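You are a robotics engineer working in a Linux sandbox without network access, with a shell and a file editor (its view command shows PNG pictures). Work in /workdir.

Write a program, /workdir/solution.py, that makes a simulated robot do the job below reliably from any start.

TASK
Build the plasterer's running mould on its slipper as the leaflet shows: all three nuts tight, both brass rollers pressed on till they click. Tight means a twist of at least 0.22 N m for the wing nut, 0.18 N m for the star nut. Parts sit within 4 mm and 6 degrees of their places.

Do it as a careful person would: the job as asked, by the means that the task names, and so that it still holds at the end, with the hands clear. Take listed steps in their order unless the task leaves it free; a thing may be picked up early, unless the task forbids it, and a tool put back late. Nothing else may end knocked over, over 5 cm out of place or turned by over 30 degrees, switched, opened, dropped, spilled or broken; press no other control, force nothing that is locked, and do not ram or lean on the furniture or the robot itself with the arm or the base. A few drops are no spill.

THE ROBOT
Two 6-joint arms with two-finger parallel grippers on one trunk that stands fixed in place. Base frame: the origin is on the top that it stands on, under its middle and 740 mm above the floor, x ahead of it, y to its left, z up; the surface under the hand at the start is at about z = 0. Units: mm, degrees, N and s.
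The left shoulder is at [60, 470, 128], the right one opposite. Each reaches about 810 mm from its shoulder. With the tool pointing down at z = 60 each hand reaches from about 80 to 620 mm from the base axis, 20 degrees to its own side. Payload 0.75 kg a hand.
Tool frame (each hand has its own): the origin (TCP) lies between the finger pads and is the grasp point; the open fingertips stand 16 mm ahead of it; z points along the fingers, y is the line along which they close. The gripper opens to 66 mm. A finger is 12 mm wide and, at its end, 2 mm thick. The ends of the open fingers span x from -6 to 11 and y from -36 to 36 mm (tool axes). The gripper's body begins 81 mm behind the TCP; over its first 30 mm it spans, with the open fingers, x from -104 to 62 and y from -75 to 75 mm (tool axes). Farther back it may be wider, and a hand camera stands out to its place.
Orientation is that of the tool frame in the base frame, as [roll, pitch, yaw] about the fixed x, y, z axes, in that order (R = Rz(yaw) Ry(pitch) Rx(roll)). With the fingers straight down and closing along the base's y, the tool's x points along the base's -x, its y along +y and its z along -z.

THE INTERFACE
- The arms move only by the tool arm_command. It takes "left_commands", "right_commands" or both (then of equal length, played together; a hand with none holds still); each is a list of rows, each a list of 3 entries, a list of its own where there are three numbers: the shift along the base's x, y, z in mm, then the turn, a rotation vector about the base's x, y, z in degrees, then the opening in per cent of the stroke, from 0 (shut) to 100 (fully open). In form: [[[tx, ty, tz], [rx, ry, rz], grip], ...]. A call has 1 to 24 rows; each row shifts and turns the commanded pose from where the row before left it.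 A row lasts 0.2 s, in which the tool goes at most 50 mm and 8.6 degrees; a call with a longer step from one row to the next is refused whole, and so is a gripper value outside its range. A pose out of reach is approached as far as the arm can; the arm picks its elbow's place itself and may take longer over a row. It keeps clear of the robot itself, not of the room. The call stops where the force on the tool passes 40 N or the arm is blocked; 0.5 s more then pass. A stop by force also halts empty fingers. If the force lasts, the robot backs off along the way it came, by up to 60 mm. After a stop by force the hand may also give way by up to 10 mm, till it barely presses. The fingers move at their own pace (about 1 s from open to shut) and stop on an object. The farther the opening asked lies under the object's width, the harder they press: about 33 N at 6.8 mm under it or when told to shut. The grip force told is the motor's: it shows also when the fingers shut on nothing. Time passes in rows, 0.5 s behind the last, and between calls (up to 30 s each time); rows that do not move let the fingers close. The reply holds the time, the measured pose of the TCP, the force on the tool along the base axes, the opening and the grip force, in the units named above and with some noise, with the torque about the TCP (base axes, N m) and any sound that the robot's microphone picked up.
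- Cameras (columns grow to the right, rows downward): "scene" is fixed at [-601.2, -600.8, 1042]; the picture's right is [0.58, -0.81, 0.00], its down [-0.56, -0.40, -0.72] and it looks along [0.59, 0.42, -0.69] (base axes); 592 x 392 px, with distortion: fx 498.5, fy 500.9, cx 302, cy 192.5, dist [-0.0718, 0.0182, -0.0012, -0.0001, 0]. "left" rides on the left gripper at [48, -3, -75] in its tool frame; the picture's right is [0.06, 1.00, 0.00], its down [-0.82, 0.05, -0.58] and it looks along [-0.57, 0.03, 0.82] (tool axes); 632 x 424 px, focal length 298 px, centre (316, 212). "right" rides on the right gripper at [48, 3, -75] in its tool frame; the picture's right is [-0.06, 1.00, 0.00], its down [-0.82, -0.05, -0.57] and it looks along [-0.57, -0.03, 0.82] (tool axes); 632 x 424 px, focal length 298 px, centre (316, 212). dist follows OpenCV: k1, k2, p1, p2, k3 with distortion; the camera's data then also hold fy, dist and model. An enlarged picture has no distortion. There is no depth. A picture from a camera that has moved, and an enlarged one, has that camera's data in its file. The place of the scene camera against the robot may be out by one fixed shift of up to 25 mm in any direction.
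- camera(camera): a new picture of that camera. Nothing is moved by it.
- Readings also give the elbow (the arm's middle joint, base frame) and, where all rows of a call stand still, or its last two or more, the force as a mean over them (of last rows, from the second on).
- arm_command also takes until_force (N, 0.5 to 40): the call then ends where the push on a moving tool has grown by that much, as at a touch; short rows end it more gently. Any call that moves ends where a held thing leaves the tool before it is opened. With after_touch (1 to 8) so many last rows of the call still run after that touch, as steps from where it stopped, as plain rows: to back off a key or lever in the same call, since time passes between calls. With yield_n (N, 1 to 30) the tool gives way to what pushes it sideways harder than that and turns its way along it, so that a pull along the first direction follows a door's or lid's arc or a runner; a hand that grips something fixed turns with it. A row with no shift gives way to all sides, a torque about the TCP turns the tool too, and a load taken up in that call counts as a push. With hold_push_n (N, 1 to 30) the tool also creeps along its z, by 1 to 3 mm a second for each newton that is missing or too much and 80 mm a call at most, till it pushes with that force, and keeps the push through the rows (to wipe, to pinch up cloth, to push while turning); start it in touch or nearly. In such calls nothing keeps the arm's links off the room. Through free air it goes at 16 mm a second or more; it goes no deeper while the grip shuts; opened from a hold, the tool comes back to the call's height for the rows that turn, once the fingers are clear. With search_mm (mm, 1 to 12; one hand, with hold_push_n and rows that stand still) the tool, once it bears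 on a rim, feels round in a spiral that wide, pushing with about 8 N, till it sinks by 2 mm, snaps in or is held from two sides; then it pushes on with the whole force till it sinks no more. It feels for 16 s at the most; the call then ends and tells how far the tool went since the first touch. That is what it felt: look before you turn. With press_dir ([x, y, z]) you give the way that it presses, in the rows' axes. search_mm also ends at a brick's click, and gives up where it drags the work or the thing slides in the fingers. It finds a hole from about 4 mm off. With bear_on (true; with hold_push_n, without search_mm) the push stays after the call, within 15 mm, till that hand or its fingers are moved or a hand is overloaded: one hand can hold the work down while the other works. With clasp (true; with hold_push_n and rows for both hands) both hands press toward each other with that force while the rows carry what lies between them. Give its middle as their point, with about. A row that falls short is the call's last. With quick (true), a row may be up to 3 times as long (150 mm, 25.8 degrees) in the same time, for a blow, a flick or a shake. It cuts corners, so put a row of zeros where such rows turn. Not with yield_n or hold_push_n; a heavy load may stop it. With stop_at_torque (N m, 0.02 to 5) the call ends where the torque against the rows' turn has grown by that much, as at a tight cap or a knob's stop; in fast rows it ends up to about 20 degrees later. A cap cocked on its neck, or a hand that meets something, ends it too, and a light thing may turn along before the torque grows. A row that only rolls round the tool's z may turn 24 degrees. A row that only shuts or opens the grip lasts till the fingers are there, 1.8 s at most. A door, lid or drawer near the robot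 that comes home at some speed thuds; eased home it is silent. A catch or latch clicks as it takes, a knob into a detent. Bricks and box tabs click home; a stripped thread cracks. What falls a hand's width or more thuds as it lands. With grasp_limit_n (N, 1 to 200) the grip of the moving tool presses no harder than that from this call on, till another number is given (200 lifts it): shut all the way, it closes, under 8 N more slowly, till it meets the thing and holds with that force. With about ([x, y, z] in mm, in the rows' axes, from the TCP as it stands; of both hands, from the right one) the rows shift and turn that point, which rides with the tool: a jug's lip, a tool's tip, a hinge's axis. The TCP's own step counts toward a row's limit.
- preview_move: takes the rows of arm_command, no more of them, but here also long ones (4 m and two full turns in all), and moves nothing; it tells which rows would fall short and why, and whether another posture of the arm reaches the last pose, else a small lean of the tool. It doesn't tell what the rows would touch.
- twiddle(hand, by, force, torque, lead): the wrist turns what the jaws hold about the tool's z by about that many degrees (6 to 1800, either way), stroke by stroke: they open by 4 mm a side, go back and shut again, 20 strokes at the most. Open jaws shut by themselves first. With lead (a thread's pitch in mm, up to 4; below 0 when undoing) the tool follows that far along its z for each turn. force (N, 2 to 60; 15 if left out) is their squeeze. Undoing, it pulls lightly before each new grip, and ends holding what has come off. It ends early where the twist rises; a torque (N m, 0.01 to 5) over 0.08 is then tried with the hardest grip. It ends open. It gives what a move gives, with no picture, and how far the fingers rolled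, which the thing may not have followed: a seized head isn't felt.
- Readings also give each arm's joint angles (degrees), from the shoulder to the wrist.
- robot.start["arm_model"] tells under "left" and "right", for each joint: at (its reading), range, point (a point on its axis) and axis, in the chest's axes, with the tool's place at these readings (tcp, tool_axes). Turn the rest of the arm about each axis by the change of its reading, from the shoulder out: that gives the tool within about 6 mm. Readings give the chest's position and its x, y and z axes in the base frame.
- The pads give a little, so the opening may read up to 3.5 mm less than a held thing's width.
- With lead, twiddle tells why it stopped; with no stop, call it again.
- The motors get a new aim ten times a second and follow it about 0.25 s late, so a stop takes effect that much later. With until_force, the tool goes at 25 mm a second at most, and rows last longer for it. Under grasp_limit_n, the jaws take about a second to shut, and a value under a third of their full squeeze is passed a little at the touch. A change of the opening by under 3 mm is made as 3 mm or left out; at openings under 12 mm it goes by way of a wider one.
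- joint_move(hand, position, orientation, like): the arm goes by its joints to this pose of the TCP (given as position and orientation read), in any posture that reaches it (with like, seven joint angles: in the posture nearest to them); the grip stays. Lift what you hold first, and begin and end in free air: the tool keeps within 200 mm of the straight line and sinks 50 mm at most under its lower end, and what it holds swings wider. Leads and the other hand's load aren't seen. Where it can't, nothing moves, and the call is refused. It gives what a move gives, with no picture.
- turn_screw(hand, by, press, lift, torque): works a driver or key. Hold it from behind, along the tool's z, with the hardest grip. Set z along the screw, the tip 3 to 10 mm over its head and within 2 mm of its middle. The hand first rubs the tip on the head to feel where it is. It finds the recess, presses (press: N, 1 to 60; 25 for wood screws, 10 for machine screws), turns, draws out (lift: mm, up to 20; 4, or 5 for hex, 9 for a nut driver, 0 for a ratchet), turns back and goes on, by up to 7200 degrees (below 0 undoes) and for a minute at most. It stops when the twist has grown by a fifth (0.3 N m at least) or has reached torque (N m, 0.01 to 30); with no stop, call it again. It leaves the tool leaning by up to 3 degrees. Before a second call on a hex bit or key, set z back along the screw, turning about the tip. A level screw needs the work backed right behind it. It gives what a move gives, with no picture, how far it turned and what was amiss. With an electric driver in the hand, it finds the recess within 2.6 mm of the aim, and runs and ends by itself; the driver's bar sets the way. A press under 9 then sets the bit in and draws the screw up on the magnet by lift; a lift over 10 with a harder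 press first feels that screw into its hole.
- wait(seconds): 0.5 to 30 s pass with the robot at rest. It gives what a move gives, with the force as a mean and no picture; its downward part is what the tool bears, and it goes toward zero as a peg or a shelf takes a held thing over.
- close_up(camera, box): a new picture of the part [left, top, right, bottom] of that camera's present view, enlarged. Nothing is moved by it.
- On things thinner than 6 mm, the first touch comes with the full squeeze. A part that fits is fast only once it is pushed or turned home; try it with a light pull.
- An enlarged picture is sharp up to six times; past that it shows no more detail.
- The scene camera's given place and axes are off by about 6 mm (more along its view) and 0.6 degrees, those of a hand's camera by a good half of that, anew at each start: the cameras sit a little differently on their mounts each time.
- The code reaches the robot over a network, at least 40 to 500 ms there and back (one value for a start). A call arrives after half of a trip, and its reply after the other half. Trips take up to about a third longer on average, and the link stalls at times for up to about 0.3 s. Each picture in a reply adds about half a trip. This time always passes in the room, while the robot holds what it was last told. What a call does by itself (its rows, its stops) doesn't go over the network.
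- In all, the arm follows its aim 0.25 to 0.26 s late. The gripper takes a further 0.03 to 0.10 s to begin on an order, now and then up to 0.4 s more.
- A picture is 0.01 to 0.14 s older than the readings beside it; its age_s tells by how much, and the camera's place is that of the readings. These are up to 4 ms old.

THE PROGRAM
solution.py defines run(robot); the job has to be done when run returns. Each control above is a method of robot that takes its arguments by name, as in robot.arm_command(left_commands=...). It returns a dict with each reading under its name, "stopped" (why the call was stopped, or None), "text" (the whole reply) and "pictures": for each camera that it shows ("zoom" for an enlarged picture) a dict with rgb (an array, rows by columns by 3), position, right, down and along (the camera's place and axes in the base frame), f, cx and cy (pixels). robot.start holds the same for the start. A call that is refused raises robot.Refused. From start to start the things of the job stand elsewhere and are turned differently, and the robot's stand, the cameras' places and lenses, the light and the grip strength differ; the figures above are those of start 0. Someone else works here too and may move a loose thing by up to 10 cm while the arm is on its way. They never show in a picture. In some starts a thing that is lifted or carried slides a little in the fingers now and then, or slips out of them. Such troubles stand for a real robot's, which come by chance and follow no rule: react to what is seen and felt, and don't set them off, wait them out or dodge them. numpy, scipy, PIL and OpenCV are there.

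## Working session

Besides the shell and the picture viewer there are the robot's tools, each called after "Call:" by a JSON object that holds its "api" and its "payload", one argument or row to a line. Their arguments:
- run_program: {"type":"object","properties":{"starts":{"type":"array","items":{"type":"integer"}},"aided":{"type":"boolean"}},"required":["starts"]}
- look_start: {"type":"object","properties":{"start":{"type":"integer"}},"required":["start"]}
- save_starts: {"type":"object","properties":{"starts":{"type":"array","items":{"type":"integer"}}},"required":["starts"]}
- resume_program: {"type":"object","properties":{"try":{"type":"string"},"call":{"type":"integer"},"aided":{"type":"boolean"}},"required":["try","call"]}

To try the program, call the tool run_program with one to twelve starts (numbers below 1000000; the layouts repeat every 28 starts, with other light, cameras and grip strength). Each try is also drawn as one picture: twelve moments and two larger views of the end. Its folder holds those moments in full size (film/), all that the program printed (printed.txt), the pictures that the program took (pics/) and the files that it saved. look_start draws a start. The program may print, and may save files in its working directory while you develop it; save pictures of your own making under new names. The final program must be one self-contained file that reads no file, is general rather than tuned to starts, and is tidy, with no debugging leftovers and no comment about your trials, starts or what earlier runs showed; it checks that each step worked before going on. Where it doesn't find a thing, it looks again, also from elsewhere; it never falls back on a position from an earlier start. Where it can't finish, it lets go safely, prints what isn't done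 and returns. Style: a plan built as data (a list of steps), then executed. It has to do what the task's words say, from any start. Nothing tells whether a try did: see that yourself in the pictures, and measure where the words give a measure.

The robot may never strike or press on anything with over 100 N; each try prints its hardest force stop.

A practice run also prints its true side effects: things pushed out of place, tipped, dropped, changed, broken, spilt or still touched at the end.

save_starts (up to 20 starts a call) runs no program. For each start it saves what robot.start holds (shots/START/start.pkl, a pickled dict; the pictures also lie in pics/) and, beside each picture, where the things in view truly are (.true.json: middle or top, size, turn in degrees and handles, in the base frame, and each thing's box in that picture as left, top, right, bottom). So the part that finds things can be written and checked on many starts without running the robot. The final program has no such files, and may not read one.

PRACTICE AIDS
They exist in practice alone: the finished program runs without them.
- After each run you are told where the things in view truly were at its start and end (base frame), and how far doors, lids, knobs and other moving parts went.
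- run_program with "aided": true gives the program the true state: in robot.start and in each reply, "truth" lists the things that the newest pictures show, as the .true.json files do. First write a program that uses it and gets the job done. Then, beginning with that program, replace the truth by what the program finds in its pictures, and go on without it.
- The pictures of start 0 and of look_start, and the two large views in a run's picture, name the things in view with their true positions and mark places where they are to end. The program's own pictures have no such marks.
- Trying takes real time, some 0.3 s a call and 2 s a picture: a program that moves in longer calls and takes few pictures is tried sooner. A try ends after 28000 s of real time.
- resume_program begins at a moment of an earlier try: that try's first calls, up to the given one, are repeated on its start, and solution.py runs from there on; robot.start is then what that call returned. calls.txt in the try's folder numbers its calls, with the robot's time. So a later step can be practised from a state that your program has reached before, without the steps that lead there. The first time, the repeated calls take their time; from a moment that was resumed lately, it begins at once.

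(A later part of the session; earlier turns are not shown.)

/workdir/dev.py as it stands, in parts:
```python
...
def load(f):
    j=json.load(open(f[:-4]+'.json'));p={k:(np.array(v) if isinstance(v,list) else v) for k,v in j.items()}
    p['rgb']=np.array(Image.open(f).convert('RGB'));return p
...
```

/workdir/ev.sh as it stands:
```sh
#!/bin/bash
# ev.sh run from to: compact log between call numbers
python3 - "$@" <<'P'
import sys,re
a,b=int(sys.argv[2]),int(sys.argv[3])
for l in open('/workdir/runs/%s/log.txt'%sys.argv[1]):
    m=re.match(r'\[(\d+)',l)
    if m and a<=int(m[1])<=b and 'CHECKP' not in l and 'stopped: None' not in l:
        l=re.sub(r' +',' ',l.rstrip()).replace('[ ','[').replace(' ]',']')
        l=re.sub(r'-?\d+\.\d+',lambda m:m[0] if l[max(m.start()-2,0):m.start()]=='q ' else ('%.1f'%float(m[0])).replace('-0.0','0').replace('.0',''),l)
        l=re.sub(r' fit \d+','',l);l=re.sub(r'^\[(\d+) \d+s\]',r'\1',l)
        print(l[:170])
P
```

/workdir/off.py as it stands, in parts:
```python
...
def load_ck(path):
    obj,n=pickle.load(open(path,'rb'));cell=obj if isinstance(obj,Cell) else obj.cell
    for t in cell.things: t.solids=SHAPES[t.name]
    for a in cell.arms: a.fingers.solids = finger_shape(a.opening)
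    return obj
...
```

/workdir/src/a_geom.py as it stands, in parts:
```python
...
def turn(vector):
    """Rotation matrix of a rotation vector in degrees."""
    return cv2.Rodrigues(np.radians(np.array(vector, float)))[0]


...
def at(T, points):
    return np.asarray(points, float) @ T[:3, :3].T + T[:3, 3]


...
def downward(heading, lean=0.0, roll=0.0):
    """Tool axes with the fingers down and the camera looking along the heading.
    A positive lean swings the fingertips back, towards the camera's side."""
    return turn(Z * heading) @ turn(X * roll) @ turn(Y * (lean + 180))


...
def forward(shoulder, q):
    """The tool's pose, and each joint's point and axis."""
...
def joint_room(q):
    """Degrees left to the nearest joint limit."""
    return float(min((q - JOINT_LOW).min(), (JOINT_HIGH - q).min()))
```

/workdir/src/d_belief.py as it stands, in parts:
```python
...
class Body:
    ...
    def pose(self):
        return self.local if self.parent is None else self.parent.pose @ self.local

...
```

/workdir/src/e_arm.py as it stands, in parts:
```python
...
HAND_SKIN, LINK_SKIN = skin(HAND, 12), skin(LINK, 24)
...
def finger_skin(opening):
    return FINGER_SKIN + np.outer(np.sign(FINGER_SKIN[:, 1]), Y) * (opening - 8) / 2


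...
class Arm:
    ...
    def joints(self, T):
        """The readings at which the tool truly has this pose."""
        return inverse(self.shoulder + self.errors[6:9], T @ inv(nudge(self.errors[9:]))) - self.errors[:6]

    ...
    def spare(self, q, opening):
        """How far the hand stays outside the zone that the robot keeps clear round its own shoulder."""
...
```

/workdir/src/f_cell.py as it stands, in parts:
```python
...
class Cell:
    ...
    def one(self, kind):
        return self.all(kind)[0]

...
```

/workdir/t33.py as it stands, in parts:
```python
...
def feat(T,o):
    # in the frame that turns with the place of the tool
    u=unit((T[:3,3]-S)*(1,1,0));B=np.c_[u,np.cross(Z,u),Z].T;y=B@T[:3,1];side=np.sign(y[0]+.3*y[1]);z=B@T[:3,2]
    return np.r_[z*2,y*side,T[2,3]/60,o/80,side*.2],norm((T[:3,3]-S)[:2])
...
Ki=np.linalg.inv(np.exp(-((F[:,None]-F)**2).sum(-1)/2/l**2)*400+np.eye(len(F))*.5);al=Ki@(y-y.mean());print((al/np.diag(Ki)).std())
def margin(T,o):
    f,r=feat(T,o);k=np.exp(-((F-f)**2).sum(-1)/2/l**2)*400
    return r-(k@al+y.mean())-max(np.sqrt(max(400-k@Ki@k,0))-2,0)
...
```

```bash
cd /workdir && cat off.py; grep -v "spot \|preview" runs/035_start90/log.txt | awk '/STEP 12/{f=1} f' | cut -c1-220 | head -60
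```

```text
# offline helpers: exec(open('off.py').read())
import os,glob,json,pickle,sys
os.environ['OMP_NUM_THREADS']='1'
exec(''.join(open(f).read() for f in sorted(glob.glob('/workdir/src/*.py'))))
from PIL import Image
np.set_printoptions(precision=2, suppress=True, linewidth=200)
rng=np.random.default_rng(0)
def load_pic(path):
    d=json.load(open(path[:-4]+'.json'));d['rgb']=np.array(Image.open(path).convert('RGB'));return Picture(d)
def run_pics(run):
    calls=[int(l.split()[0]) for l in open(run+'/calls.txt') if l.split()[-1] in('camera','close_up')]
    files=[f for f in sorted(glob.glob(run+'/pics/*.png'),key=lambda f:int(os.path.basename(f).split('_')[0])) if not os.path.basename(f).startswith('000')]
    return dict(zip(calls[-len(files):],files))
def others_of(f):
    op,links=f['arm2']
    return [(SHAPES[n],T) for n,T in f['others']]+[(finger_shape(op),links[0]),(HAND,links[0]),(LINK,links[1]),(LINK,links[2]),TRUNK,(finger_shape(f['opening']),f['tool'])]
def overlay(pic,cam,body,others,im=None):
    im=pic.rgb.copy() if im is None else im
    o=Outline(pic,cam,body,others,5)
    if len(o.points):
        off,w=find_edges(pic,o,3)
        for p,a,b in zip(o.pixels,off,w): cv2.circle(im,tuple(int(v) for v in np.round(p*8)),7,(0,255,255) if b>.25 and abs(a)<1.2 else (255,0,255),-1,cv2.LINE_AA,3)
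    return im
_m = sys.modules['devmod'] = type(sys)('devmod')
for _k, _v in list(globals().items()):
    if isinstance(_v, type) and _v.__module__ == __name__: setattr(_m, _k, _v)
def log(*a): print(*a)
def load_ck(path):
    obj,n=pickle.load(open(path,'rb'));cell=obj if isinstance(obj,Cell) else obj.cell
    for t in cell.things: t.solids=SHAPES[t.name]
    for a in cell.arms: a.fingers.solids = finger_shape(a.opening)
    return obj
Cell.reaches=lambda s,a,T: True
def truth_cell(s):
    class Rb: start=pickle.load(open(f'/workdir/shots/{s}/start.pkl','rb'))
    c=Cell(Rb);d=json.load(open(f'/workdir/shots/{s}/pics/000_scene.true.json'))['things']
    src=open('/workdir/devhooks.py').read();exec(src[src.index('def from_truth'):src.index('def checkpoint')],globals());from_truth(c,d);return c
[1652 1717s] STEP 12 fit template left real 3908
[1652 1717s] move template cost 3.1458664309668616 [ -36.9   -10.75  146.43   -0.   -166.     -0.  ] 16.5
[1657 1730s]   fit 1657 left template q 0.96 n 214 step [ 1.32 -0.4   0.2  -0.02 -0.06  0.09] sd [1.32 1.16 1.67 0.24 0.31 0.25]
[1658 1730s]   fit 1658 left template q 0.92 n 181 step [ 0.42  0.01 -0.54 -0.   -0.02 -0.03] sd [0.83 0.24 1.54 0.11 0.3  0.15]
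[1661 1733s]   fit 1661 left template q 0.91 n 178 step [ 0.17  0.01 -0.47 -0.03  0.03  0.06] sd [0.66 0.35 1.4  0.1  0.23 0.12]
[1663 1736s]    off [-0.26  0.18 -0.57 -0.05 -0.03  0.21] False
[1666 1738s]   fit 1666 left template q 0.85 n 93 step [ 1.37  0.13  0.43  0.06 -0.3   0.23] sd [3.02 3.4  1.7  1.09 1.2  1.96]
[1667 1738s]   fit 1667 left template q 0.85 n 150 step [-0.1  -0.07  0.03 -0.04  0.09 -0.04] sd [0.5  0.38 1.35 0.11 0.17 0.42]
[1667 1738s] in hand template True 1.9 [ 0.89  0.09  0.95 -0.02  0.26  0.18]
[1668 1748s] arm_command {} stopped: stopped in row 10 (left hand): the held thing left the tool; the commanded pose is now the measured one heard: thud
[1668 1748s] TROUBLE the template slipped out of the fingers
[1668 1748s] LOST template [202.95 208.04 213.9   -5.05  -3.2    3.25]
[1673 1758s]   fit 1673 left slipper q 0.64 n 155 step [-1.26  0.11 -0.31  0.02  0.12  0.01] sd [1.7  1.68 1.67 0.23 0.22 0.29]
[1673 1758s]   fit 1673 left stock q 0.93 n 130 step [-0.24  0.04 -0.4   0.06 -0.09 -0.1 ] sd [0.47 0.57 1.6  0.18 0.16 0.16]
[1673 1758s]   fit 1673 left brace q 0.85 n 35 step [ 0.06  0.01  0.12 -0.01  0.05 -0.04] sd [0.34 0.3  1.73 0.14 0.15 0.14]
[1673 1758s]   fit 1673 left star nut q 1.00 n 20 step [ 0.11  0.06 -0.51 -0.01 -0.02 -0.03] sd [3.59 2.56 5.23 0.14 0.14 0.46]
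[1673 1758s]   fit 1673 left roller q 0.66 n 38 step [ 1.32 -0.14 -3.14 -0.01  0.01 -0.1 ] sd [3.21 1.24 6.81 0.12 0.14 0.55]
[1673 1758s]   fit 1673 left roller q 0.83 n 36 step [ 0.23 -0.71 -1.12 -0.    0.01  0.07] sd [2.49 3.53 6.81 0.12 0.13 0.52]
[1673 1758s]   fit 1673 left washer q 0.88 n 26 step [ 0.71  0.29  6.02 -0.01 -0.   -0.01] sd [0.81 0.36 6.71 0.23 0.23 0.48]
[1673 1758s]   fit 1673 left wing nut q 0.45 n 24 step [ 0.27 -0.05  0.04 -0.    0.04  0.07] sd [0.68 0.43 6.38 0.18 0.15 0.21]
[1677 1773s]   fit 1677 left slipper q 0.67 n 154 step [-0.89 -0.28 -0.38 -0.01  0.08  0.02] sd [1.65 1.6  1.79 0.22 0.22 0.24]
[1677 1773s]   fit 1677 left leaflet q 1.00 n 209 step [0.1  1.95 0.58 0.17 0.03 0.13] sd [0.69 1.08 1.22 0.15 0.15 0.21]
[1677 1773s]   fit 1677 left brace q 0.86 n 32 step [ 0.45  0.35 -0.96 -0.    0.02  0.  ] sd [0.43 0.43 1.77 0.13 0.15 0.17]
[1677 1773s]   fit 1677 left star nut q 0.95 n 21 step [-1.45  1.33 -3.74 -0.04 -0.07 -0.12] sd [3.83 1.96 5.42 0.13 0.13 0.44]
[1677 1773s]   fit 1677 left roller q 0.76 n 42 step [ 1.39 -0.2  -2.66  0.    0.   -0.  ] sd [3.83 0.7  7.07 0.12 0.13 0.5 ]
[1677 1773s]   fit 1677 left roller q 0.90 n 41 step [ 2.08 -2.41 -5.    0.01  0.02  0.04] sd [3.28 3.54 7.07 0.11 0.13 0.5 ]
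[1677 1773s]   fit 1677 left washer q 0.84 n 19 step [ 0.43  0.47  3.23  0.    0.   -0.  ] sd [0.9  1.16 6.98 0.23 0.22 0.48]
[1677 1773s]   fit 1677 left wing nut q 0.79 n 23 step [ 1.01  0.24 -4.22 -0.03  0.03  0.05] sd [1.33 0.27 6.65 0.18 0.15 0.21]
[1681 1786s]   fit 1681 left slipper q 0.71 n 131 step [-0.41 -1.43 -0.49 -0.06  0.04  0.1 ] sd [1.69 1.73 1.83 0.22 0.22 0.23]
[1681 1786s]   fit 1681 left tray q 0.97 n 71 step [-1.33 -0.01 -1.19  0.02 -0.1  -0.16] sd [1.26 1.97 1.66 0.14 0.16 0.16]
[1681 1786s]   fit 1681 left leaflet q 0.89 n 166 step [-0.2  -1.29 -0.51  0.01 -0.03 -0.12] sd [0.52 0.78 1.08 0.11 0.14 0.12]
[1681 1786s]   fit 1681 left stock q 0.96 n 122 step [-0.02 -0.04 -0.04  0.04  0.01  0.01] sd [0.52 0.96 1.46 0.12 0.13 0.12]
[1681 1786s]   fit 1681 left brace q 0.52 n 18 step [ 0.03 -0.03 -0.    0.    0.    0.01] sd [0.43 1.37 1.66 0.12 0.12 0.12]
[1681 1786s]   fit 1681 left brace q 0.73 n 60 step [ 0.13  0.12 -0.48  0.01 -0.    0.01] sd [0.41 0.83 1.67 0.11 0.12 0.12]
[1681 1786s]   fit 1681 left roller q 0.95 n 39 step [-0.39  0.18  1.24 -0.05 -0.   -0.01] sd [4.59 1.67 6.89 0.12 0.1  0.48]
[1681 1786s]   fit 1681 left wing nut q 0.77 n 21 step [-0.83 -0.18 -0.18 -0.01  0.    0.03] sd [6.32 0.36 6.48 0.18 0.13 0.22]
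[1681 1786s]   fit 1681 left wing nut q 0.89 n 21 step [ 0.47  0.84 -2.46 -0.01  0.01  0.02] sd [1.18 2.51 6.45 0.17 0.14 0.19]
[1684 1793s]   fit 1684 left slipper q 0.47 n 131 step [ 0.4  -0.39 -0.12 -0.01 -0.04  0.03] sd [1.35 1.58 1.76 0.17 0.17 0.17]
[1684 1793s]   fit 1684 left tray q 0.92 n 60 step [ 0.04 -0.26 -0.48  0.01 -0.01  0.  ] sd [2.02 2.44 2.26 0.17 0.17 0.17]
[1684 1793s]   fit 1684 left leaflet q 0.79 n 85 step [ 0.82 -2.    0.31 -0.   -0.15 -0.09] sd [0.67 0.96 1.15 0.1  0.15 0.12]
[1684 1793s]   fit 1684 left stock q 0.90 n 113 step [-0.47 -0.98 -1.13  0.01  0.02  0.01] sd [0.47 1.3  1.45 0.11 0.12 0.11]
[1684 1793s]   fit 1684 left brace q 0.76 n 8 step [ 0.02  0.01  0.04 -0.    0.    0.01] sd [0.35 1.76 1.64 0.12 0.12 0.11]
[1684 1793s]   fit 1684 left brace q 0.62 n 56 step [-0.16 -0.39  0.2   0.01 -0.02  0.02] sd [0.34 1.22 1.65 0.11 0.12 0.11]
[1684 1793s]   fit 1684 left star nut q 0.92 n 37 step [-1.29 -0.05 -0.84  0.04  0.03  0.07] sd [2.37 0.83 5.22 0.1  0.12 0.42]
[1684 1793s]   fit 1684 left roller q 0.50 n 34 step [ 0.25  0.29 -0.34 -0.01 -0.01 -0.03] sd [3.2  3.24 6.81 0.1  0.11 0.48]
[1684 1793s]   fit 1684 left roller q 0.83 n 35 step [ 0.56 -0.02 -0.56 -0.02 -0.01 -0.01] sd [5.07 0.27 6.81 0.12 0.1  0.48]
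[1684 1793s]   fit 1684 left wing nut q 0.89 n 22 step [ 0.43  2.74 -4.46 -0.01  0.01 -0.  ] sd [0.61 4.06 6.37 0.17 0.14 0.19]
[1687 1803s]   fit 1687 left slipper q 0.60 n 78 step [-0.45  0.53 -0.48  0.06  0.04 -0.06] sd [1.52 1.5  1.68 0.22 0.21 0.22]
[1687 1803s]   fit 1687 left leaflet q 1.00 n 96 step [ 0.62 -0.26  0.44  0.07 -0.1  -0.15] sd [1.6  1.8  1.5  0.22 0.22 0.22]
[1687 1803s]   fit 1687 left brace q 0.79 n 32 step [ 0.7  -0.36  0.42 -0.01  0.06  0.03] sd [0.58 1.36 1.82 0.21 0.15 0.17]
[1687 1803s]   fit 1687 left star nut q 0.81 n 27 step [-1.65  0.8  -3.64 -0.03 -0.06  0.11] sd [2.61 3.09 5.39 0.15 0.13 0.41]
[1687 1803s]   fit 1687 left roller q 0.93 n 28 step [-0.51  0.52  2.01 -0.01  0.   -0.02] sd [1.75 1.5  6.98 0.14 0.13 0.48]
[1687 1803s]   fit 1687 left wing nut q 0.68 n 23 step [-0.19 -0.28 -1.37 -0.    0.01  0.  ] sd [0.85 0.86 6.51 0.18 0.15 0.19]
[1690 1814s]   fit 1690 left slipper q 0.59 n 146 step [-0.6  -1.36  0.1  -0.11  0.04 -0.01] sd [1.81 1.84 1.95 0.22 0.22 0.22]
[1690 1814s]   fit 1690 left tray q 0.98 n 65 step [-0.91 -1.21 -0.11 -0.06 -0.02 -0.04] sd [2.69 2.68 2.81 0.22 0.22 0.22]
[1690 1814s]   fit 1690 left leaflet q 0.87 n 78 step [-0.36 -2.19 -0.55  0.08 -0.09 -0.02] sd [0.73 1.11 1.22 0.12 0.17 0.13]
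[1690 1814s]   fit 1690 left stock q 0.91 n 125 step [-0.03 -0.18 -0.25  0.02  0.    0.  ] sd [0.67 1.23 1.45 0.12 0.13 0.11]
[1690 1814s]   fit 1690 left brace q 0.78 n 25 step [ 0.02 -0.12 -0.08 -0.01 -0.   -0.  ] sd [0.57 1.67 1.63 0.13 0.12 0.11]
[1690 1814s]   fit 1690 left brace q 0.83 n 60 step [ 0.07  0.05 -0.28  0.01  0.    0.01] sd [0.55 1.13 1.64 0.12 0.12 0.11]
[1690 1814s]   fit 1690 left star nut q 0.82 n 22 step [-0.98  0.2  -0.98  0.02  0.01  0.01] sd [3.22 0.88 5.18 0.1  0.13 0.39]
```

View /workdir/runs/035_start90/film.png

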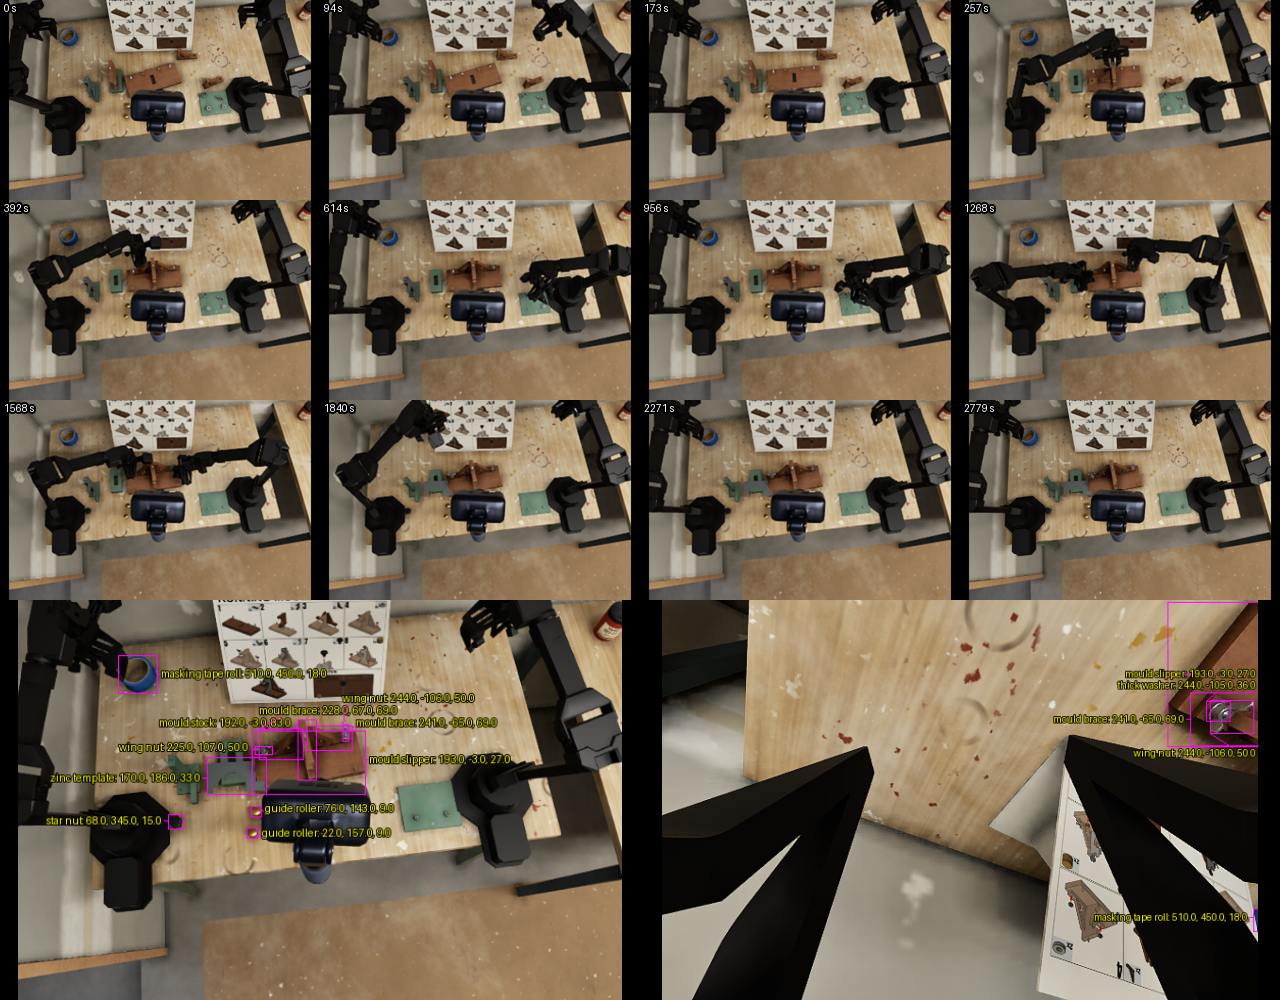

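```bash
cd /workdir && grep -h "slipped\|thud\|LOST" runs/03[0-9]_start*/log.txt /dev/null | cut -c1-200 | head -40; for d in runs/03[0-9]_start*; do grep -l "slipped" $d/log.txt; done; sed -n 1660,1672p runs/035_start90/calls.txt
```

```text
[132 294s] LOST brace [ 155.44 -270.22    0.02   -0.01    0.01   23.23]
[888 1386s] LOST roller [  38.12  147.26    0.03   -0.      0.   -124.66]
[415 583s] LOST washer [  20.12 -340.45   14.36   -1.37   34.26   -0.98]
[896 1232s] LOST roller [-39.78 195.96   0.     0.    -0.   145.14]
[798 1056s] LOST star nut [-38.19 207.22  -0.04   0.     0.   -61.68]
[810 1078s] LOST star nut [-37.39 206.5   -0.     0.    -0.   118.09]
[1156 1430s] LOST roller [ 28.14 178.57  -0.     0.     0.    22.25]
[550 715s] arm_command {} stopped: stopped in row 10 (right hand): the held thing left the tool; the commanded pose is now the measured one heard: thud
[550 715s] TROUBLE the wing nut slipped out of the fingers
[550 715s] LOST wing nut [ 164.35 -145.74  116.79   -3.43   -2.74  126.99]
[648 878s] LOST wing nut [  79.59 -340.43    8.      0.     -0.    -19.84]
[19 98s] LOST leaflet [476.65   9.96   0.    -0.01  -0.    -1.81]
[13 49s] LOST stock [267.3  -64.32  22.01   0.31  -0.2  -75.91]
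[18 95s] LOST stock [ 300.58 -204.25   21.99    1.52   -1.48  -88.43]
[1668 1748s] arm_command {} stopped: stopped in row 10 (left hand): the held thing left the tool; the commanded pose is now the measured one heard: thud
[1668 1748s] TROUBLE the template slipped out of the fingers
[1668 1748s] LOST template [202.95 208.04 213.9   -5.05  -3.2    3.25]
runs/035_start66/log.txt
runs/035_start90/log.txt
1660 1733.2 s arm_command
1661 1733.5 s close_up
1662 1735.0 s arm_command
1663 1735.9 s arm_command
1664 1737.1 s arm_command
1665 1738.4 s arm_command
1666 1738.6 s camera
1667 1739.3 s close_up
1668 1747.6 s arm_command
1669 1749.5 s arm_command
1670 1755.3 s arm_command
1671 1756.9 s arm_command
1672 1758.0 s arm_command
```

```bash
cd /workdir && ./ev.sh 035_start66 540 660 | grep -v "spot\|^[0-9]* \(left\|right\) \(slipper\|tray\|stock\|brace\|leaflet\|template\|roller\|star\)" | head -50; ./ev.sh 035_start68 354 373 | head -30; sed -n 355,362p runs/035_start68/calls.txt; grep -n "preview" runs/035_start68/log.txt | awk -F'preview' '{print $2}' | sort | uniq -c | sort -rn | head
```

```text
540 right wing nut q 0.71 n 175 step [-0.1 -0.1 -0.3 0 0 -0.1] sd [0.2 0.4 2.4 0.1 0.2 0.2]
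540 right wing nut q 0.76 n 160 step [-0.4 -0.3 -2 0 0.1 -0.6] sd [3 3 2.4 0.3 0.3 4]
543 right wing nut q 0.65 n 159 step [-0.5 -0.6 -1.3 0 0 -0.1] sd [0.3 0.5 2 0.2 0.2 0.2]
545 off [0 0.1 0.1 0 0.2 0] False
548 right wing nut q 0.76 n 114 step [0 0.2 0 0.3 0.7 0.5] sd [0.5 0.9 2 1.2 1.1 6.3]
548 right wing nut q 0.81 n 125 step [-0.4 -0.4 -0.6 -1.2 1.8 0.6] sd [1.3 1.7 5.4 6.1 6.1 8.7]
549 right wing nut q 0.79 n 185 step [-0. -0.2 -1.1 -0.1 -0.5 0.1] sd [0.3 0.6 2.6 1 0.6 0.3]
549 right wing nut q 0.83 n 189 step [0.5 -0.8 -1.8 -1.8 -2.6 -0.5] sd [1.2 1.6 5.6 6.1 6 6]
549 in hand wing nut True 14.8 [0.3 -0.2 -1 -0.9 1.6 0.4]
550 arm_command {} stopped: stopped in row 10 (right hand): the held thing left the tool; the commanded pose is now the measured one heard: thud
550 TROUBLE the wing nut slipped out of the fingers
550 LOST wing nut [164.3 -145.7 116.8 -3.4 -2.7 127]
556 right wing nut q 0.86 n 30 step [-2.3 -2.2 -4.8 0 -0. 0] sd [2.6 3.1 6.4 0.2 0.2 0.2]
558 right washer q 0.88 n 25 step [1.8 -3.7 6.4 0.1 -0.1 0] sd [2 3.7 6.7 0.2 0.2 0.5]
558 right wing nut q 0.91 n 112 step [-2.3 -2.6 -4.9 0 0 0] sd [2.6 3.1 6.3 0.2 0.1 0.2]
559 right washer q 0.90 n 30 step [1.9 -3.8 6.9 0.1 -0.1 0] sd [2 3.7 6.7 0.2 0.2 0.5]
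559 right wing nut q 0.86 n 127 step [-2.3 -2.6 -5.3 0 0 0] sd [2.6 3.1 6.3 0.2 0.1 0.2]
562 right wing nut q 0.80 n 31 step [-1.2 -1.3 -2.9 0. 0 0] sd [2.7 3 6.2 0.2 0.1 0.1]
564 right washer q 0.94 n 28 step [1.5 -3.4 5.9 0.1 -0.1 0] sd [1.8 3.7 6.6 0.2 0.2 0.5]
564 right wing nut q 0.89 n 118 step [-3 -3.1 -6.6 0.1 0 0] sd [2.7 2.9 6.2 0.2 0.1 0.1]
565 right washer q 0.89 n 29 step [1.1 -2.6 4.3 0.1 -0.1 0] sd [1.8 3.7 6.6 0.2 0.2 0.5]
565 right wing nut q 0.89 n 119 step [-3.3 -3.4 -7.2 0 0 0] sd [2.7 2.9 6.2 0.2 0.1 0.1]
568 right wing nut q 0.60 n 20 step [0 0 -0.1 0. -0. -0.] sd [2.3 3.5 6.1 0.2 0.1 0.1]
568 FOUND wing nut [137.7 -189.9 -0. 0. -0. 91.6]
568 move wing nut cost 6.1 [3.1 -1.4 20.3 -146.2 79.1 49.3] 34.4
574 left wing nut q 0.75 n 148 step [-0.4 1. -1 0 0 -0.2] sd [1.2 1.2 1.6 0.2 0.2 1]
574 left wing nut q 0.78 n 147 step [-0.3 1 -1 -0.1 -0.2 -0.2] sd [3.2 3.2 1.6 0.3 0.3 4.1]
575 left wing nut q 0.68 n 166 step [-0.4 0.5 -0.6 0 0 -0.] sd [1.1 1.2 1.6 0.2 0.2 0.5]
575 left wing nut q 0.68 n 166 step [-0.2 0.3 -0.5 -0.3 -0.2 0.1] sd [3.2 3.2 1.6 0.3 0.3 4]
578 left wing nut q 0.65 n 161 step [-0.3 0.5 -0.5 0 0 0] sd [1.2 1.2 1.3 0.2 0.2 0.3]
582 off [-0.1 -0.7 1.1 0.1 0.2 0.5] False
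585 left wing nut q 0.84 n 85 step [-0.1 -0.2 2.6 -1.6 0.2 8.9] sd [1.4 1.6 1.4 3 4.9 7.1]
586 left wing nut q 0.81 n 143 step [0.5 -0.8 0.7 -0.1 -0.2 0] sd [0.8 1.6 1.1 0.4 0.7 0.4]
586 in hand wing nut True 14.8 [2.1 0.8 0.1 5.5 -1.6 7.1]
589 left washer q 0.99 n 38 step [-1.5 1.6 1.8 0 -0.1 0] sd [1.3 1.3 1.8 0.3 0.3 0.5]
589 left wing nut q 0.82 n 84 step [0.4 -0.9 0.7 0 -0.1 0.1] sd [0.7 1.5 1.1 0.2 0.4 0.2]
590 left washer q 0.93 n 74 step [-1.4 1.4 1.8 0 -0.1 0] sd [1.3 1.2 1.7 0.2 0.2 0.5]
590 left wing nut q 0.80 n 143 step [0.4 -1 0.8 -0.1 -0.1 0.1] sd [0.7 1.5 1.1 0.2 0.4 0.2]
590 left wing nut q 0.84 n 144 step [0.6 -1 0.8 -0.2 -0.7 0.6] sd [1.4 2.1 5.1 6. 6 6.]
592 left washer q 0.95 n 77 step [-1.4 1.4 1.9 0 -0.1 0] sd [1.2 1.2 1.6 0.2 0.2 0.5]
592 left wing nut q 0.80 n 136 step [0.4 -0.9 0.7 0 -0.1 0.2] sd [0.7 1.5 1.1 0.2 0.4 0.2]
594 aligned 0 [0.6 0 9.3 0.1 -0. -0.]
595 lower [0 0.4 4.1 0.4 0.3 -0.2]
596 lower [-0.5 0.3 1.4 0.2 0.2 -0.1]
597 lower [-0.2 -0.2 -0.8 0.2 0.2 -0.1]
600 left wing nut q 0.90 n 106 step [0 -0.4 -0.7 -0.1 -0.3 1.2] sd [0.8 1.6 2.3 0.5 0.5 1.5]
601 left wing nut q 0.90 n 145 step [0.1 -0.2 0.2 -0.2 -0.2 0.1] sd [0.7 1.6 1.8 0.4 0.4 0.3]
601 seated wing nut [0 -0.1 -0.8 -0.3 -0.5 1.3]
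601 STEP 11 tighten wing nut left real 1938
608 window -168 24
354 preview right hand would fall short: row 4 (row 4: the arm would mee
354 shift right washer [246.3 -2.4 146.5] cost 9.9 [7.3 6.1 12.8 47 -129.2 19.] 26.6
358 right tray q 1.00 n 66 step [0.6 -0.2 -0.3 0 0 0] sd [0.9 1. 1. 0.2 0.2 0.2]
358 right washer q 0.97 n 58 step [0.2 0 -0.7 0 0.1 0] sd [0.5 0.4 2.5 0.2 0.2 0.6]
359 right washer q 0.92 n 138 step [-0.1 -0.1 -1.4 -0. 0 0] sd [0.4 0.3 2.5 0.2 0.2 0.6]
369 right washer q 0.94 n 137 step [0 -0.3 -0.9 0 -0. 0] sd [0.4 0.3 2.5 0.2 0.2 0.6]
373 off [-16.7 -0.2 18 0 0.5 0.2] True
373 TROUBLE the fingers don't get round the washer
355 391.1 s arm_command
356 394.9 s arm_command
357 395.7 s arm_command
358 395.7 s camera
359 396.0 s close_up
360 396.9 s arm_command
361 397.6 s arm_command
362 398.4 s arm_command
    765  right hand would fall short: row 4 (row 4: the arm would mee
    262  right hand would fall short: row 3, 4 (row 3: the arm would 
     33  right hand would fall short: row 2, 3, 4 (row 2: the arm wou
      5  right hand would fall short: row 1, 2, 3, 4 (row 1: the arm 
      1 _move': 776} cpu 768
```

```bash
cd /workdir && cat exp7.py; cat t33.py; cat t34.py; cat dry.py; ls runs | tail -60 | tr '\n' ' '
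```

```text
def run(robot):
    c=Cell(robot);A=c.right;rng=np.random.default_rng(1);out=[];t0=time.time()
    A.follow([A.joints(pose((150,-300,200),downward(200,-30)))])
    def ask(T,grip=100.):
        q=A.joints(T);poses=[forward(A.shoulder,a)[0] for a in np.linspace(A.aim,q,5)]
        rows=[[[float(v) for v in B[:3,3]-P[:3,3]],[float(v) for v in turn_of(B[:3,:3]@P[:3,:3].T)],grip] for P,B in zip(poses,poses[1:])]
        return robot.preview_move(right_commands=rows)['text']
    W=np.array([12,-340,20.5]);out_dir=unit((W-A.shoulder)*(1,1,0))
    for opening,n in ((27,260),(0,70),(45,70)):
        A.set_grip(opening);A.pause(3);k=0
        while k<n and time.time()-t0<2400:
            axes=downward(rng.uniform(0,360),rng.uniform(-65,65))@turn(X*rng.uniform(-45,45))
            T=pose(W+Z*rng.uniform(-2,6)-axes@PADS,axes);q=A.joints(T)
            if min(joint_room(A.joints(moved(T,out_dir*s))) for s in (-12,0,16))<.5 or not -14<A.spare(q,opening)<22 or at(T,HAND_SKIN)[:,2].min()<10: continue
            k+=1;mid=5-A.spare(q,opening);lo,hi=mid-12,mid+12;texts=[]
            for _ in range(5):
                s=(lo+hi)/2;t=ask(moved(T,out_dir*s));texts.append((s,t[:200]))
                if "4" in t.split("(")[0]: lo=s
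                else: hi=s
            out.append(dict(T=T,opening=A.opening,lo=lo,hi=hi,texts=texts,dir=out_dir))
    pickle.dump(out,open('probe.pkl','wb'));print(len(out),time.time()-t0);print(out[0]['texts'])
exec(open('off.py').read())
from scipy.optimize import differential_evolution
Ts,op=pickle.load(open('bound.pkl','rb'));S=np.array([60,-470,0.]);sh=np.array([60,-470,128.])
def feat(T,o):
    # in the frame that turns with the place of the tool
    u=unit((T[:3,3]-S)*(1,1,0));B=np.c_[u,np.cross(Z,u),Z].T;y=B@T[:3,1];side=np.sign(y[0]+.3*y[1]);z=B@T[:3,2]
    return np.r_[z*2,y*side,T[2,3]/60,o/80,side*.2],norm((T[:3,3]-S)[:2])
F,y=map(np.array,zip(*[feat(T,o) for T,o in zip(Ts,op)]));l=.7
Ki=np.linalg.inv(np.exp(-((F[:,None]-F)**2).sum(-1)/2/l**2)*400+np.eye(len(F))*.5);al=Ki@(y-y.mean());print((al/np.diag(Ki)).std())
def margin(T,o):
    f,r=feat(T,o);k=np.exp(-((F-f)**2).sum(-1)/2/l**2)*400
    return r-(k@al+y.mean())-max(np.sqrt(max(400-k@Ki@k,0))-2,0)
if __name__=='__main__':
  for run in sorted(glob.glob('runs/031*')):
    cks=sorted(glob.glob(run+'/ck*'));J=load_ck(cks[5]);c=J.cell;arm=c.right;W=at(c.one('tray').pose,(-28,-40,20.5));out=[]
    def parts(p):
        hd,lean,roll,px,pz=p;axes=downward(hd,lean)@turn(X*roll);T=pose(W-axes@np.array([px,0,pz]),axes);q=arm.joints(T)
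        return margin(forward(sh,q)[0],27+abs(roll)/15),joint_room(q),at(T,HAND_SKIN)[:,2].min(),q
    def cost(p):
        m,j,h,q=parts(p);return -m+5*max(1-j,0)+max(17-h,0)
    for mr in (.1,10,20,30):
        r=differential_evolution(cost,[(0,360),(-70,70),(-mr,mr),(1,5.3),(9,13)],maxiter=25,popsize=10,seed=1,polish=False);out.append('%5.1f(%3d %3d %3d)'%(-r.fun,*r.x[:3]))
    print(run[-2:],*out,arm.errors[:6].round(1),flush=True)
src=open('t33.py').read();exec(src[:src.index("if __name__")])
WN=[((77,-338),-109),((58,-325),-28-90),((72,-341),None),((65,-330),None),((62,-334),None)]
r=np.random.default_rng(0)
runs=sorted(glob.glob('runs/031*'))[int(sys.argv[1])::2]
for run in runs:
    cks=sorted(glob.glob(run+'/ck*'));J=load_ck(cks[5]);c=J.cell;arm=c.right;tray=c.one('tray').pose
    for t in c.things:
        if t.name in MIRRORING: t.placed=False
    w=c.one('washer');w.put(None,tray@flat(-28,-40,18),np.zeros(6));n=c.one('wing nut');n.put(None,tray@flat(20,-28,8,-25),np.zeros(6))
    S_=[]
    for k in range(30000):
        hd,lean,roll=r.uniform((0,-66,-32),(360,66,32));px,pz=r.uniform((1,9),(5.3,13));axes=downward(hd,lean)@turn(X*roll)
        if axes[0,2]>-.3: continue
        T=pose(at(w.pose,Z*2.5)-axes@np.array([px,0,pz]),axes);q=arm.joints(T)
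        if joint_room(q)>.7 and at(T,HAND_SKIN)[:,2].min()>14:
            o=span('washer',Grip(0,inv(w.pose)@T,None,21.5))+4;m=margin(forward(sh,q)[0],o)
            if m>-2: S_.append((m,roll,T,o,q,lean,hd,arm.spare(q,o)))
    S_.sort(key=lambda s:-s[0]);line=run[-2:]+' n=%d'%len(S_)
    for present in (True,False):
        n.placed=present;J.memo={};obs=J.obstacles(w,8.);line+=' |'
        for mr in (3,10,20,32):
            ok=[]
            for s in S_:
                if abs(s[1])<mr and len(ok)<1:
                    f,re=c.room(arm,[arm.joints(moved(s[2],Z*z)) for z in (0,6,15)],obs,s[3],within=16,floor=-16)
                    if f>.7 and re>4 and overhang(s[2],s[3],8)<.6: ok.append(s)
            line+=' %4.1f(%d,%d,%d s%d)'%(ok[0][0],ok[0][6],ok[0][5],ok[0][1],ok[0][7]) if ok else '  ---'
    print(line,flush=True)
# dry run of the plan with an ideal robot and no pictures: dry.py layout... (>=100: random layouts)
exec(open('off.py').read())
import time,traceback,copy
src=open('/workdir/devhooks.py').read();exec(src[src.index('def from_truth'):src.index('def checkpoint')],globals())
V=os.environ.get('V')
def log(*a):
    if V or a[0] in('move','shift','drag','TROUBLE','press','window'):
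        if a[0]=='move': OUT.append('%s %.1f'%(a[1][:4],a[3]))
        elif a[0]=='shift': OUT.append('[%s %s>%d,%d,%d %.1f]'%(a[1][0],a[2][:4],*a[3],a[5]))
        elif a[0]=='drag': OUT.append('[DRAG %d,%d>%d,%d>%d,%d %.0f %.1f]'%(*a[1][:2],*a[2][:2],*a[3][:2],a[4],a[5]))
        elif a[0]=='TROUBLE': OUT.append('!!%s'%a[1])
        elif a[0]=='press': OUT.append('press %.1f'%a[1][0])
        elif a[0]=='window': OUT.append('w%d'%(a[2]-a[1]))
        if V: print(*a)
class Refused(Exception): pass
LIM=float(os.environ.get('LIM',5.5))
_s=open('t33.py').read();exec(_s[_s.index('Ts,op='):_s.index("if __name__")].replace(';print((al/np.diag(Ki)).std())',''))
NP=[0]
def reaches(s,a,T,m=1.5):
    q=a.joints(T);sp=a.spare(q,a.opening)
    if sp>16.5+m: return True
    NP[0]+=1
    if a.side=='right':
        U=forward(sh,q)[0];f,r=feat(U,a.opening);k=np.exp(-((F-f)**2).sum(-1)/2/l**2)*400
        if np.sqrt(max(400-k@Ki@k,0))<6 and U[2,3]<45: return margin(U,a.opening)>m
    return sp>LIM+m-1.5
Cell.reaches=reaches
Cell.look=lambda s,arm,things,points=None,slacks={}: {t:True for t in things if t.known}
Cell.fit=lambda *a,**k: True
Scout.find=lambda *a,**k: None
Scout.survey=lambda s: [s.cell.park(a) for a in s.cell.arms]
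def follow(s,path,pace=30,free=True,**o):
    s.q=np.array(path[-1]);s.aim=s.q.copy();s.read=forward(s.shoulder,s.q)[0];return dict(stopped=None,text='snap')
Arm.follow=follow
Arm.pause=lambda s,*a,**k: {'stopped':None,'text':'',s.side+'_torque':[0,0,.6]}
def set_grip(s,w,**k):
    s.grip=w;s.opening=w or getattr(s,'expect',0);s.expect=0;s.fingers.solids=finger_shape(s.opening)
Arm.set_grip=set_grip
def roll(s,by,rate=0,**k):
    s.follow([s.q+np.eye(6)[5]*(2 if k else by)]);return dict(stopped=True)
Arm.roll=roll
_ap=Hands.approach
def ap(s,arm,thing,local,opening):
    _ap(s,arm,thing,local,opening);arm.expect=[g.width for g in GRIPS[thing.name] if g.pose is local][0] if opening else 0
Hands.approach=ap
_t=Job.tighten
def tighten(s,kind,arm):
    n=s.fitted[kind,arm.sign];n.local[2,3]=THREADS[kind].bottom;_t(s,kind,arm)
Job.tighten=tighten
TR=[json.load(open(f'/workdir/shots/{s}/pics/000_scene.true.json'))['things'] for s in range(14)]
for s in range(14):
    for k in ('left','right'):
        for t in json.load(open(f'/workdir/shots/{s}/pics/000_{k}.true.json'))['things']:
            if not any(u['name']==t['name'] and u['centre']==t['centre'] for u in TR[s]): TR[s].append(t)
    if sum('washer' in t['name'] for t in TR[s])<2: TR[s].append(dict(name='washer',centre=[12,-340,21],yaw=0,tilt=0))
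print=lambda *a,_p=print,**k: None if len(a)==1 and not V else _p(*a,**k)
def layout(s):
    class Rb: start=pickle.load(open(f'/workdir/shots/0/start.pkl','rb'))
    Rb.Refused=Refused
    r=np.random.default_rng(s)
    while True:
        c=Cell(Rb)
        if s<100: from_truth(c,TR[s]);return c
        d=[]
        for names in (('slipper',),('leaflet',),('brace',),('washer',),('wing',),('roller',),('star',)):
            d+=[copy.deepcopy(t) for t in TR[r.integers(14)] if any(n in t['name'] for n in names)]
        for t in d:
            if 'washer' in t['name']:
                if t['centre'][2]<20:
                    peg=np.array([12,-260 if t['centre'][1]>-300 else -340]);v=np.array(t['centre'][:2])-peg;a=r.uniform(0,6.28)
                    if norm(v)<24: t['centre'][:2]=list(peg+norm(v)*np.array([np.cos(a),np.sin(a)]))
            elif 'leaflet' not in t['name'] and 'slipper' not in t['name']:
                t['centre'][:2]=list(np.array(t['centre'][:2])+r.normal(size=2)*(4 if 'wing' in t['name'] else 12));t['yaw']+=r.normal()*8
        from_truth(c,d)
        ok=all(gaps(at(t.pose,SKINS[t.name])+Z*.5*0,[u.shape for u in c.things if u.known and u is not t and (u.name!='tray' or t.name not in MIRRORING)]+[TRUNK],10).min()>(1 if t.name in MIRRORING else 8)
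               for t in c.things if t.known and t.name in PAIRED+('star nut','slipper'))
        if ok: return c
if __name__=='__main__':
  for s in map(int,sys.argv[1:]):
    NP[0]=0;OUT=[];t0=time.time();c=layout(s);J=Job(c)
    for t in c.things:
        if not t.known: OUT.append('nt:'+t.name)
    try:
        for n,step in enumerate(PLAN):
            if V: print('STEP',step)
            if not J.attempt(*step): OUT.append('FAILED %s'%(step,));break
    except Exception: OUT.append(traceback.format_exc())
    print(s,'%.0fs'%(time.time()-t0),'np',NP[0],' '.join(OUT),flush=True)
014_start2 015_start2 016_start2 017_start10 017_start3 017_start5 018_start2 019_start2 020_start2 021_start2 022_start2 023_start2 024_start2 025_start2 026_start2 027_start1 027_start9 028_start9 029_start28 029_start31 029_start32 029_start33 029_start34 029_start35 029_start36 029_start38 029_start39 029_start40 029_start41 029_start57 030_start56 030_start59 030_start60 030_start61 030_start66 030_start67 030_start69 031_start56 031_start57 031_start58 031_start59 031_start60 031_start61 031_start62 031_start63 032_start0 033_start62 034_start57 035_start64 035_start65 035_start66 035_start67 035_start68 035_start69 035_start84 035_start85 035_start87 035_start88 035_start90 035_start91 
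```

```bash
cd /workdir && cat > t39.py <<'E'
src=open('t33.py').read();exec(src[:src.index("if __name__")])
for run in sys.argv[1:]:
    cks=sorted(glob.glob('runs/'+run+'/ck*'));J=load_ck(cks[5]);c=J.cell;arm=c.right;W=at(c.one('tray').pose,(-28,-40,20.5));out=[]
    def parts(p):
        hd,lean,roll,px,pz=p;axes=downward(hd,lean)@turn(X*roll);T=pose(W-axes@np.array([px,0,pz]),axes);q=arm.joints(T)
        U=forward(sh,q)[0];f,r=feat(U,27);k=np.exp(-((F-f)**2).sum(-1)/2/l**2)*400
        return margin(U,27+abs(roll)/15),joint_room(q),at(T,HAND_SKIN)[:,2].min(),q,np.sqrt(max(400-k@Ki@k,0)),arm.spare(q,27),at(T,finger_skin(27))[:,2].min()
    def cost(p):
        m,j,h,q,sd,sp,fz=parts(p);return -m+5*max(1-j,0)+max(17-h,0)+max(9-fz,0)
    print(run,W,arm.errors[:9].round(1))
    for mr,px,pz in ((.1,(3,3.3),(10.4,10.6)),(.1,(0,6.3),(9,14)),(10,(0,6.3),(9,14)),(20,(0,6.3),(9,14)),(30,(0,6.3),(9,14)),(45,(0,6.3),(9,14))):
        r=differential_evolution(cost,[(0,360),(-70,70),(-mr,mr),px,pz],maxiter=30,popsize=12,seed=1,polish=False);m,j,h,q,sd,sp,fz=parts(r.x)
        print('  m %5.1f'%-r.fun,r.x.round(1),'q',q.round(0),'sd %.1f spare %.1f hand z %.0f finger z %.1f'%(sd,sp,h,fz),flush=True)
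E
python3 t39.py 035_start68 035_start90 035_start84; python3 - <<'E'
import pickle,glob
f=glob.glob('/workdir/runs/032*/probe.pkl');d=pickle.load(open(f[0],'rb'));print(len(d));
for x in d[:3]: print(x['texts'])
E
```

```text
1.9081797545455776
035_start68 [   7.41 -341.92   20.5 ] [-0.6  0.3 -0.7  1.9  1.1 -1.6 -2.5 -3.6  0.6]
  m   4.3 [225.3 -53.9   0.1   3.   10.6] q [  75.   11.  141.   22.   78. -165.] sd 1.5 spare 7.1 hand z 17 finger z 13.4
  m   7.3 [225.9 -53.4  -0.    0.   13.9] q [  75.   11.  140.   21.   78. -165.] sd 2.2 spare 9.8 hand z 18 finger z 13.0
  m   7.1 [227.3 -53.3   1.4   0.   13.7] q [  75.   11.  140.   22.   78. -166.] sd 2.1 spare 9.6 hand z 17 finger z 12.7
  m  12.2 [ 69.6  38.5 -19.7   6.   13.7] q [ 75.   2. 145.  22.  70.  -2.] sd 1.8 spare 8.5 hand z 32 finger z 10.4
  m  18.4 [ 86.1  31.4 -29.4   6.   14. ] q [ 75.   1. 145.  23.  70. -17.] sd 1.8 spare 13.3 hand z 39 finger z 9.1
  m  22.8 [105.6  26.7 -42.1   6.1  13.9] q [ 75.   8. 142.  23.  74. -35.] sd 2.2 spare 18.0 hand z 20 finger z 7.0
035_start90 [  16.06 -342.24   20.47] [ 0.7 -0.1 -0.1  0.8 -1.   3.6  4.  -2.5  0.8]
  m   3.9 [227.9 -52.7  -0.1   3.   10.6] q [  75.   11.  140.   22.   80. -170.] sd 1.6 spare 8.0 hand z 19 finger z 13.4
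  m   6.6 [46.9 46.7  0.1  6.2 14. ] q [ 75.   8. 141.  21.  76.  12.] sd 1.9 spare 9.9 hand z 21 finger z 13.5
  m   9.1 [59.3 42.5 -9.9  6.3 13.8] q [ 75.   4. 143.  21.  74.   3.] sd 1.8 spare 10.0 hand z 28 finger z 11.8
  m  14.5 [ 73.6  35.6 -19.9   6.2  14. ] q [ 75.   1. 145.  22.  72.  -9.] sd 1.7 spare 11.5 hand z 40 finger z 10.5
  m   6.7 [225.8 -53.4  -1.7   0.1  13.8] q [  75.   12.  139.   21.   81. -169.] sd 2.0 spare 10.6 hand z 17 finger z 12.7
  m  23.4 [106.   27.  -39.6   6.   13.8] q [ 75.   7. 142.  22.  76. -39.] sd 2.4 spare 18.3 hand z 24 finger z 7.3
035_start84 [  14.18 -342.17   20.48] [ 0.9  0.4 -0.2 -4.5 -0.6  4.5 -0.2  0.7  0.4]
  m  14.1 [48.3 48.1  0.   3.3 10.5] q [ 75.   8. 142.  26.  77.  10.] sd 0.4 spare 16.6 hand z 17 finger z 13.4
  m  16.5 [49.1 48.1  0.   6.3 13.9] q [ 75.   8. 141.  25.  77.   9.] sd 0.5 spare 19.7 hand z 17 finger z 13.3
  m  17.3 [61.5 46.4 -9.9  6.2 13.6] q [ 75.   7. 141.  25.  76.   1.] sd 0.4 spare 20.0 hand z 18 finger z 11.6
  m  20.5 [ 75.4  43.  -19.9   6.1  13.6] q [ 75.   7. 142.  26.  76.  -9.] sd 0.4 spare 21.2 hand z 20 finger z 10.1
  m  25.1 [ 88.8  40.6 -29.5   5.8  13.8] q [ 75.   8. 141.  26.  77. -20.] sd 0.6 spare 25.1 hand z 18 finger z 8.9
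  m  32.8 [112.6  26.7 -43.9   6.   13.8] q [ 75.   9. 140.  26.  78. -44.] sd 2.0 spare 30.1 hand z 17 finger z 6.7
400
[(5.151943356024134, 'every row is in reach'), (-0.8480566439758661, 'every row is in reach'), (-3.848056643975866, 'every row is in reach'), (-5.348056643975866, "right hand would fall short: row 4 (row 4: the arm would meet the robot's body; short by 3.0 mm and 2.0 degrees; no clear posture reaches the last pose from here; it does with the tool turned by [-11."), (-4.598056643975866, 'every row is in reach')]
[(5.275534662878343, 'every row is in reach'), (-0.7244653371216572, "right hand would fall short: row 4 (row 4: the arm would meet the robot's body; short by 3.0 mm and 3.0 degrees; no clear posture reaches the last pose from here; it does with the tool turned by [-12."), (2.275534662878343, 'every row is in reach'), (0.7755346628783428, 'every row is in reach'), (0.02553466287834283, 'every row is in reach')]
[(9.549475991744174, "right hand would fall short: row 4 (row 4: the arm would meet the robot's body; short by 25.0 mm and 30.0 degrees; no clear posture reaches the last pose from here; it does with the tool turned by [-1"), (15.549475991744174, "right hand would fall short: row 4 (row 4: the arm would meet the robot's body; short by 19.0 mm and 23.0 degrees; no clear posture reaches the last pose from here; it does with the tool turned by [-1"), (18.549475991744174, "right hand would fall short: row 4 (row 4: the arm would meet the robot's body; short by 15.0 mm and 17.0 degrees; no clear posture reaches the last pose from here; it does with the tool turned by [-1"), (20.049475991744174, "right hand would fall short: row 4 (row 4: the arm would meet the robot's body; short by 12.0 mm and 14.0 degrees; no clear posture reaches the last pose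 from here; it does with the tool turned by [-1"), (20.799475991744174, "right hand would fall short: row 4 (row 4: the arm would meet the robot's body; short by 10.0 mm and 12.0 degrees; no clear posture reaches the last pose from here; it does with the tool turned by [-1")]
```

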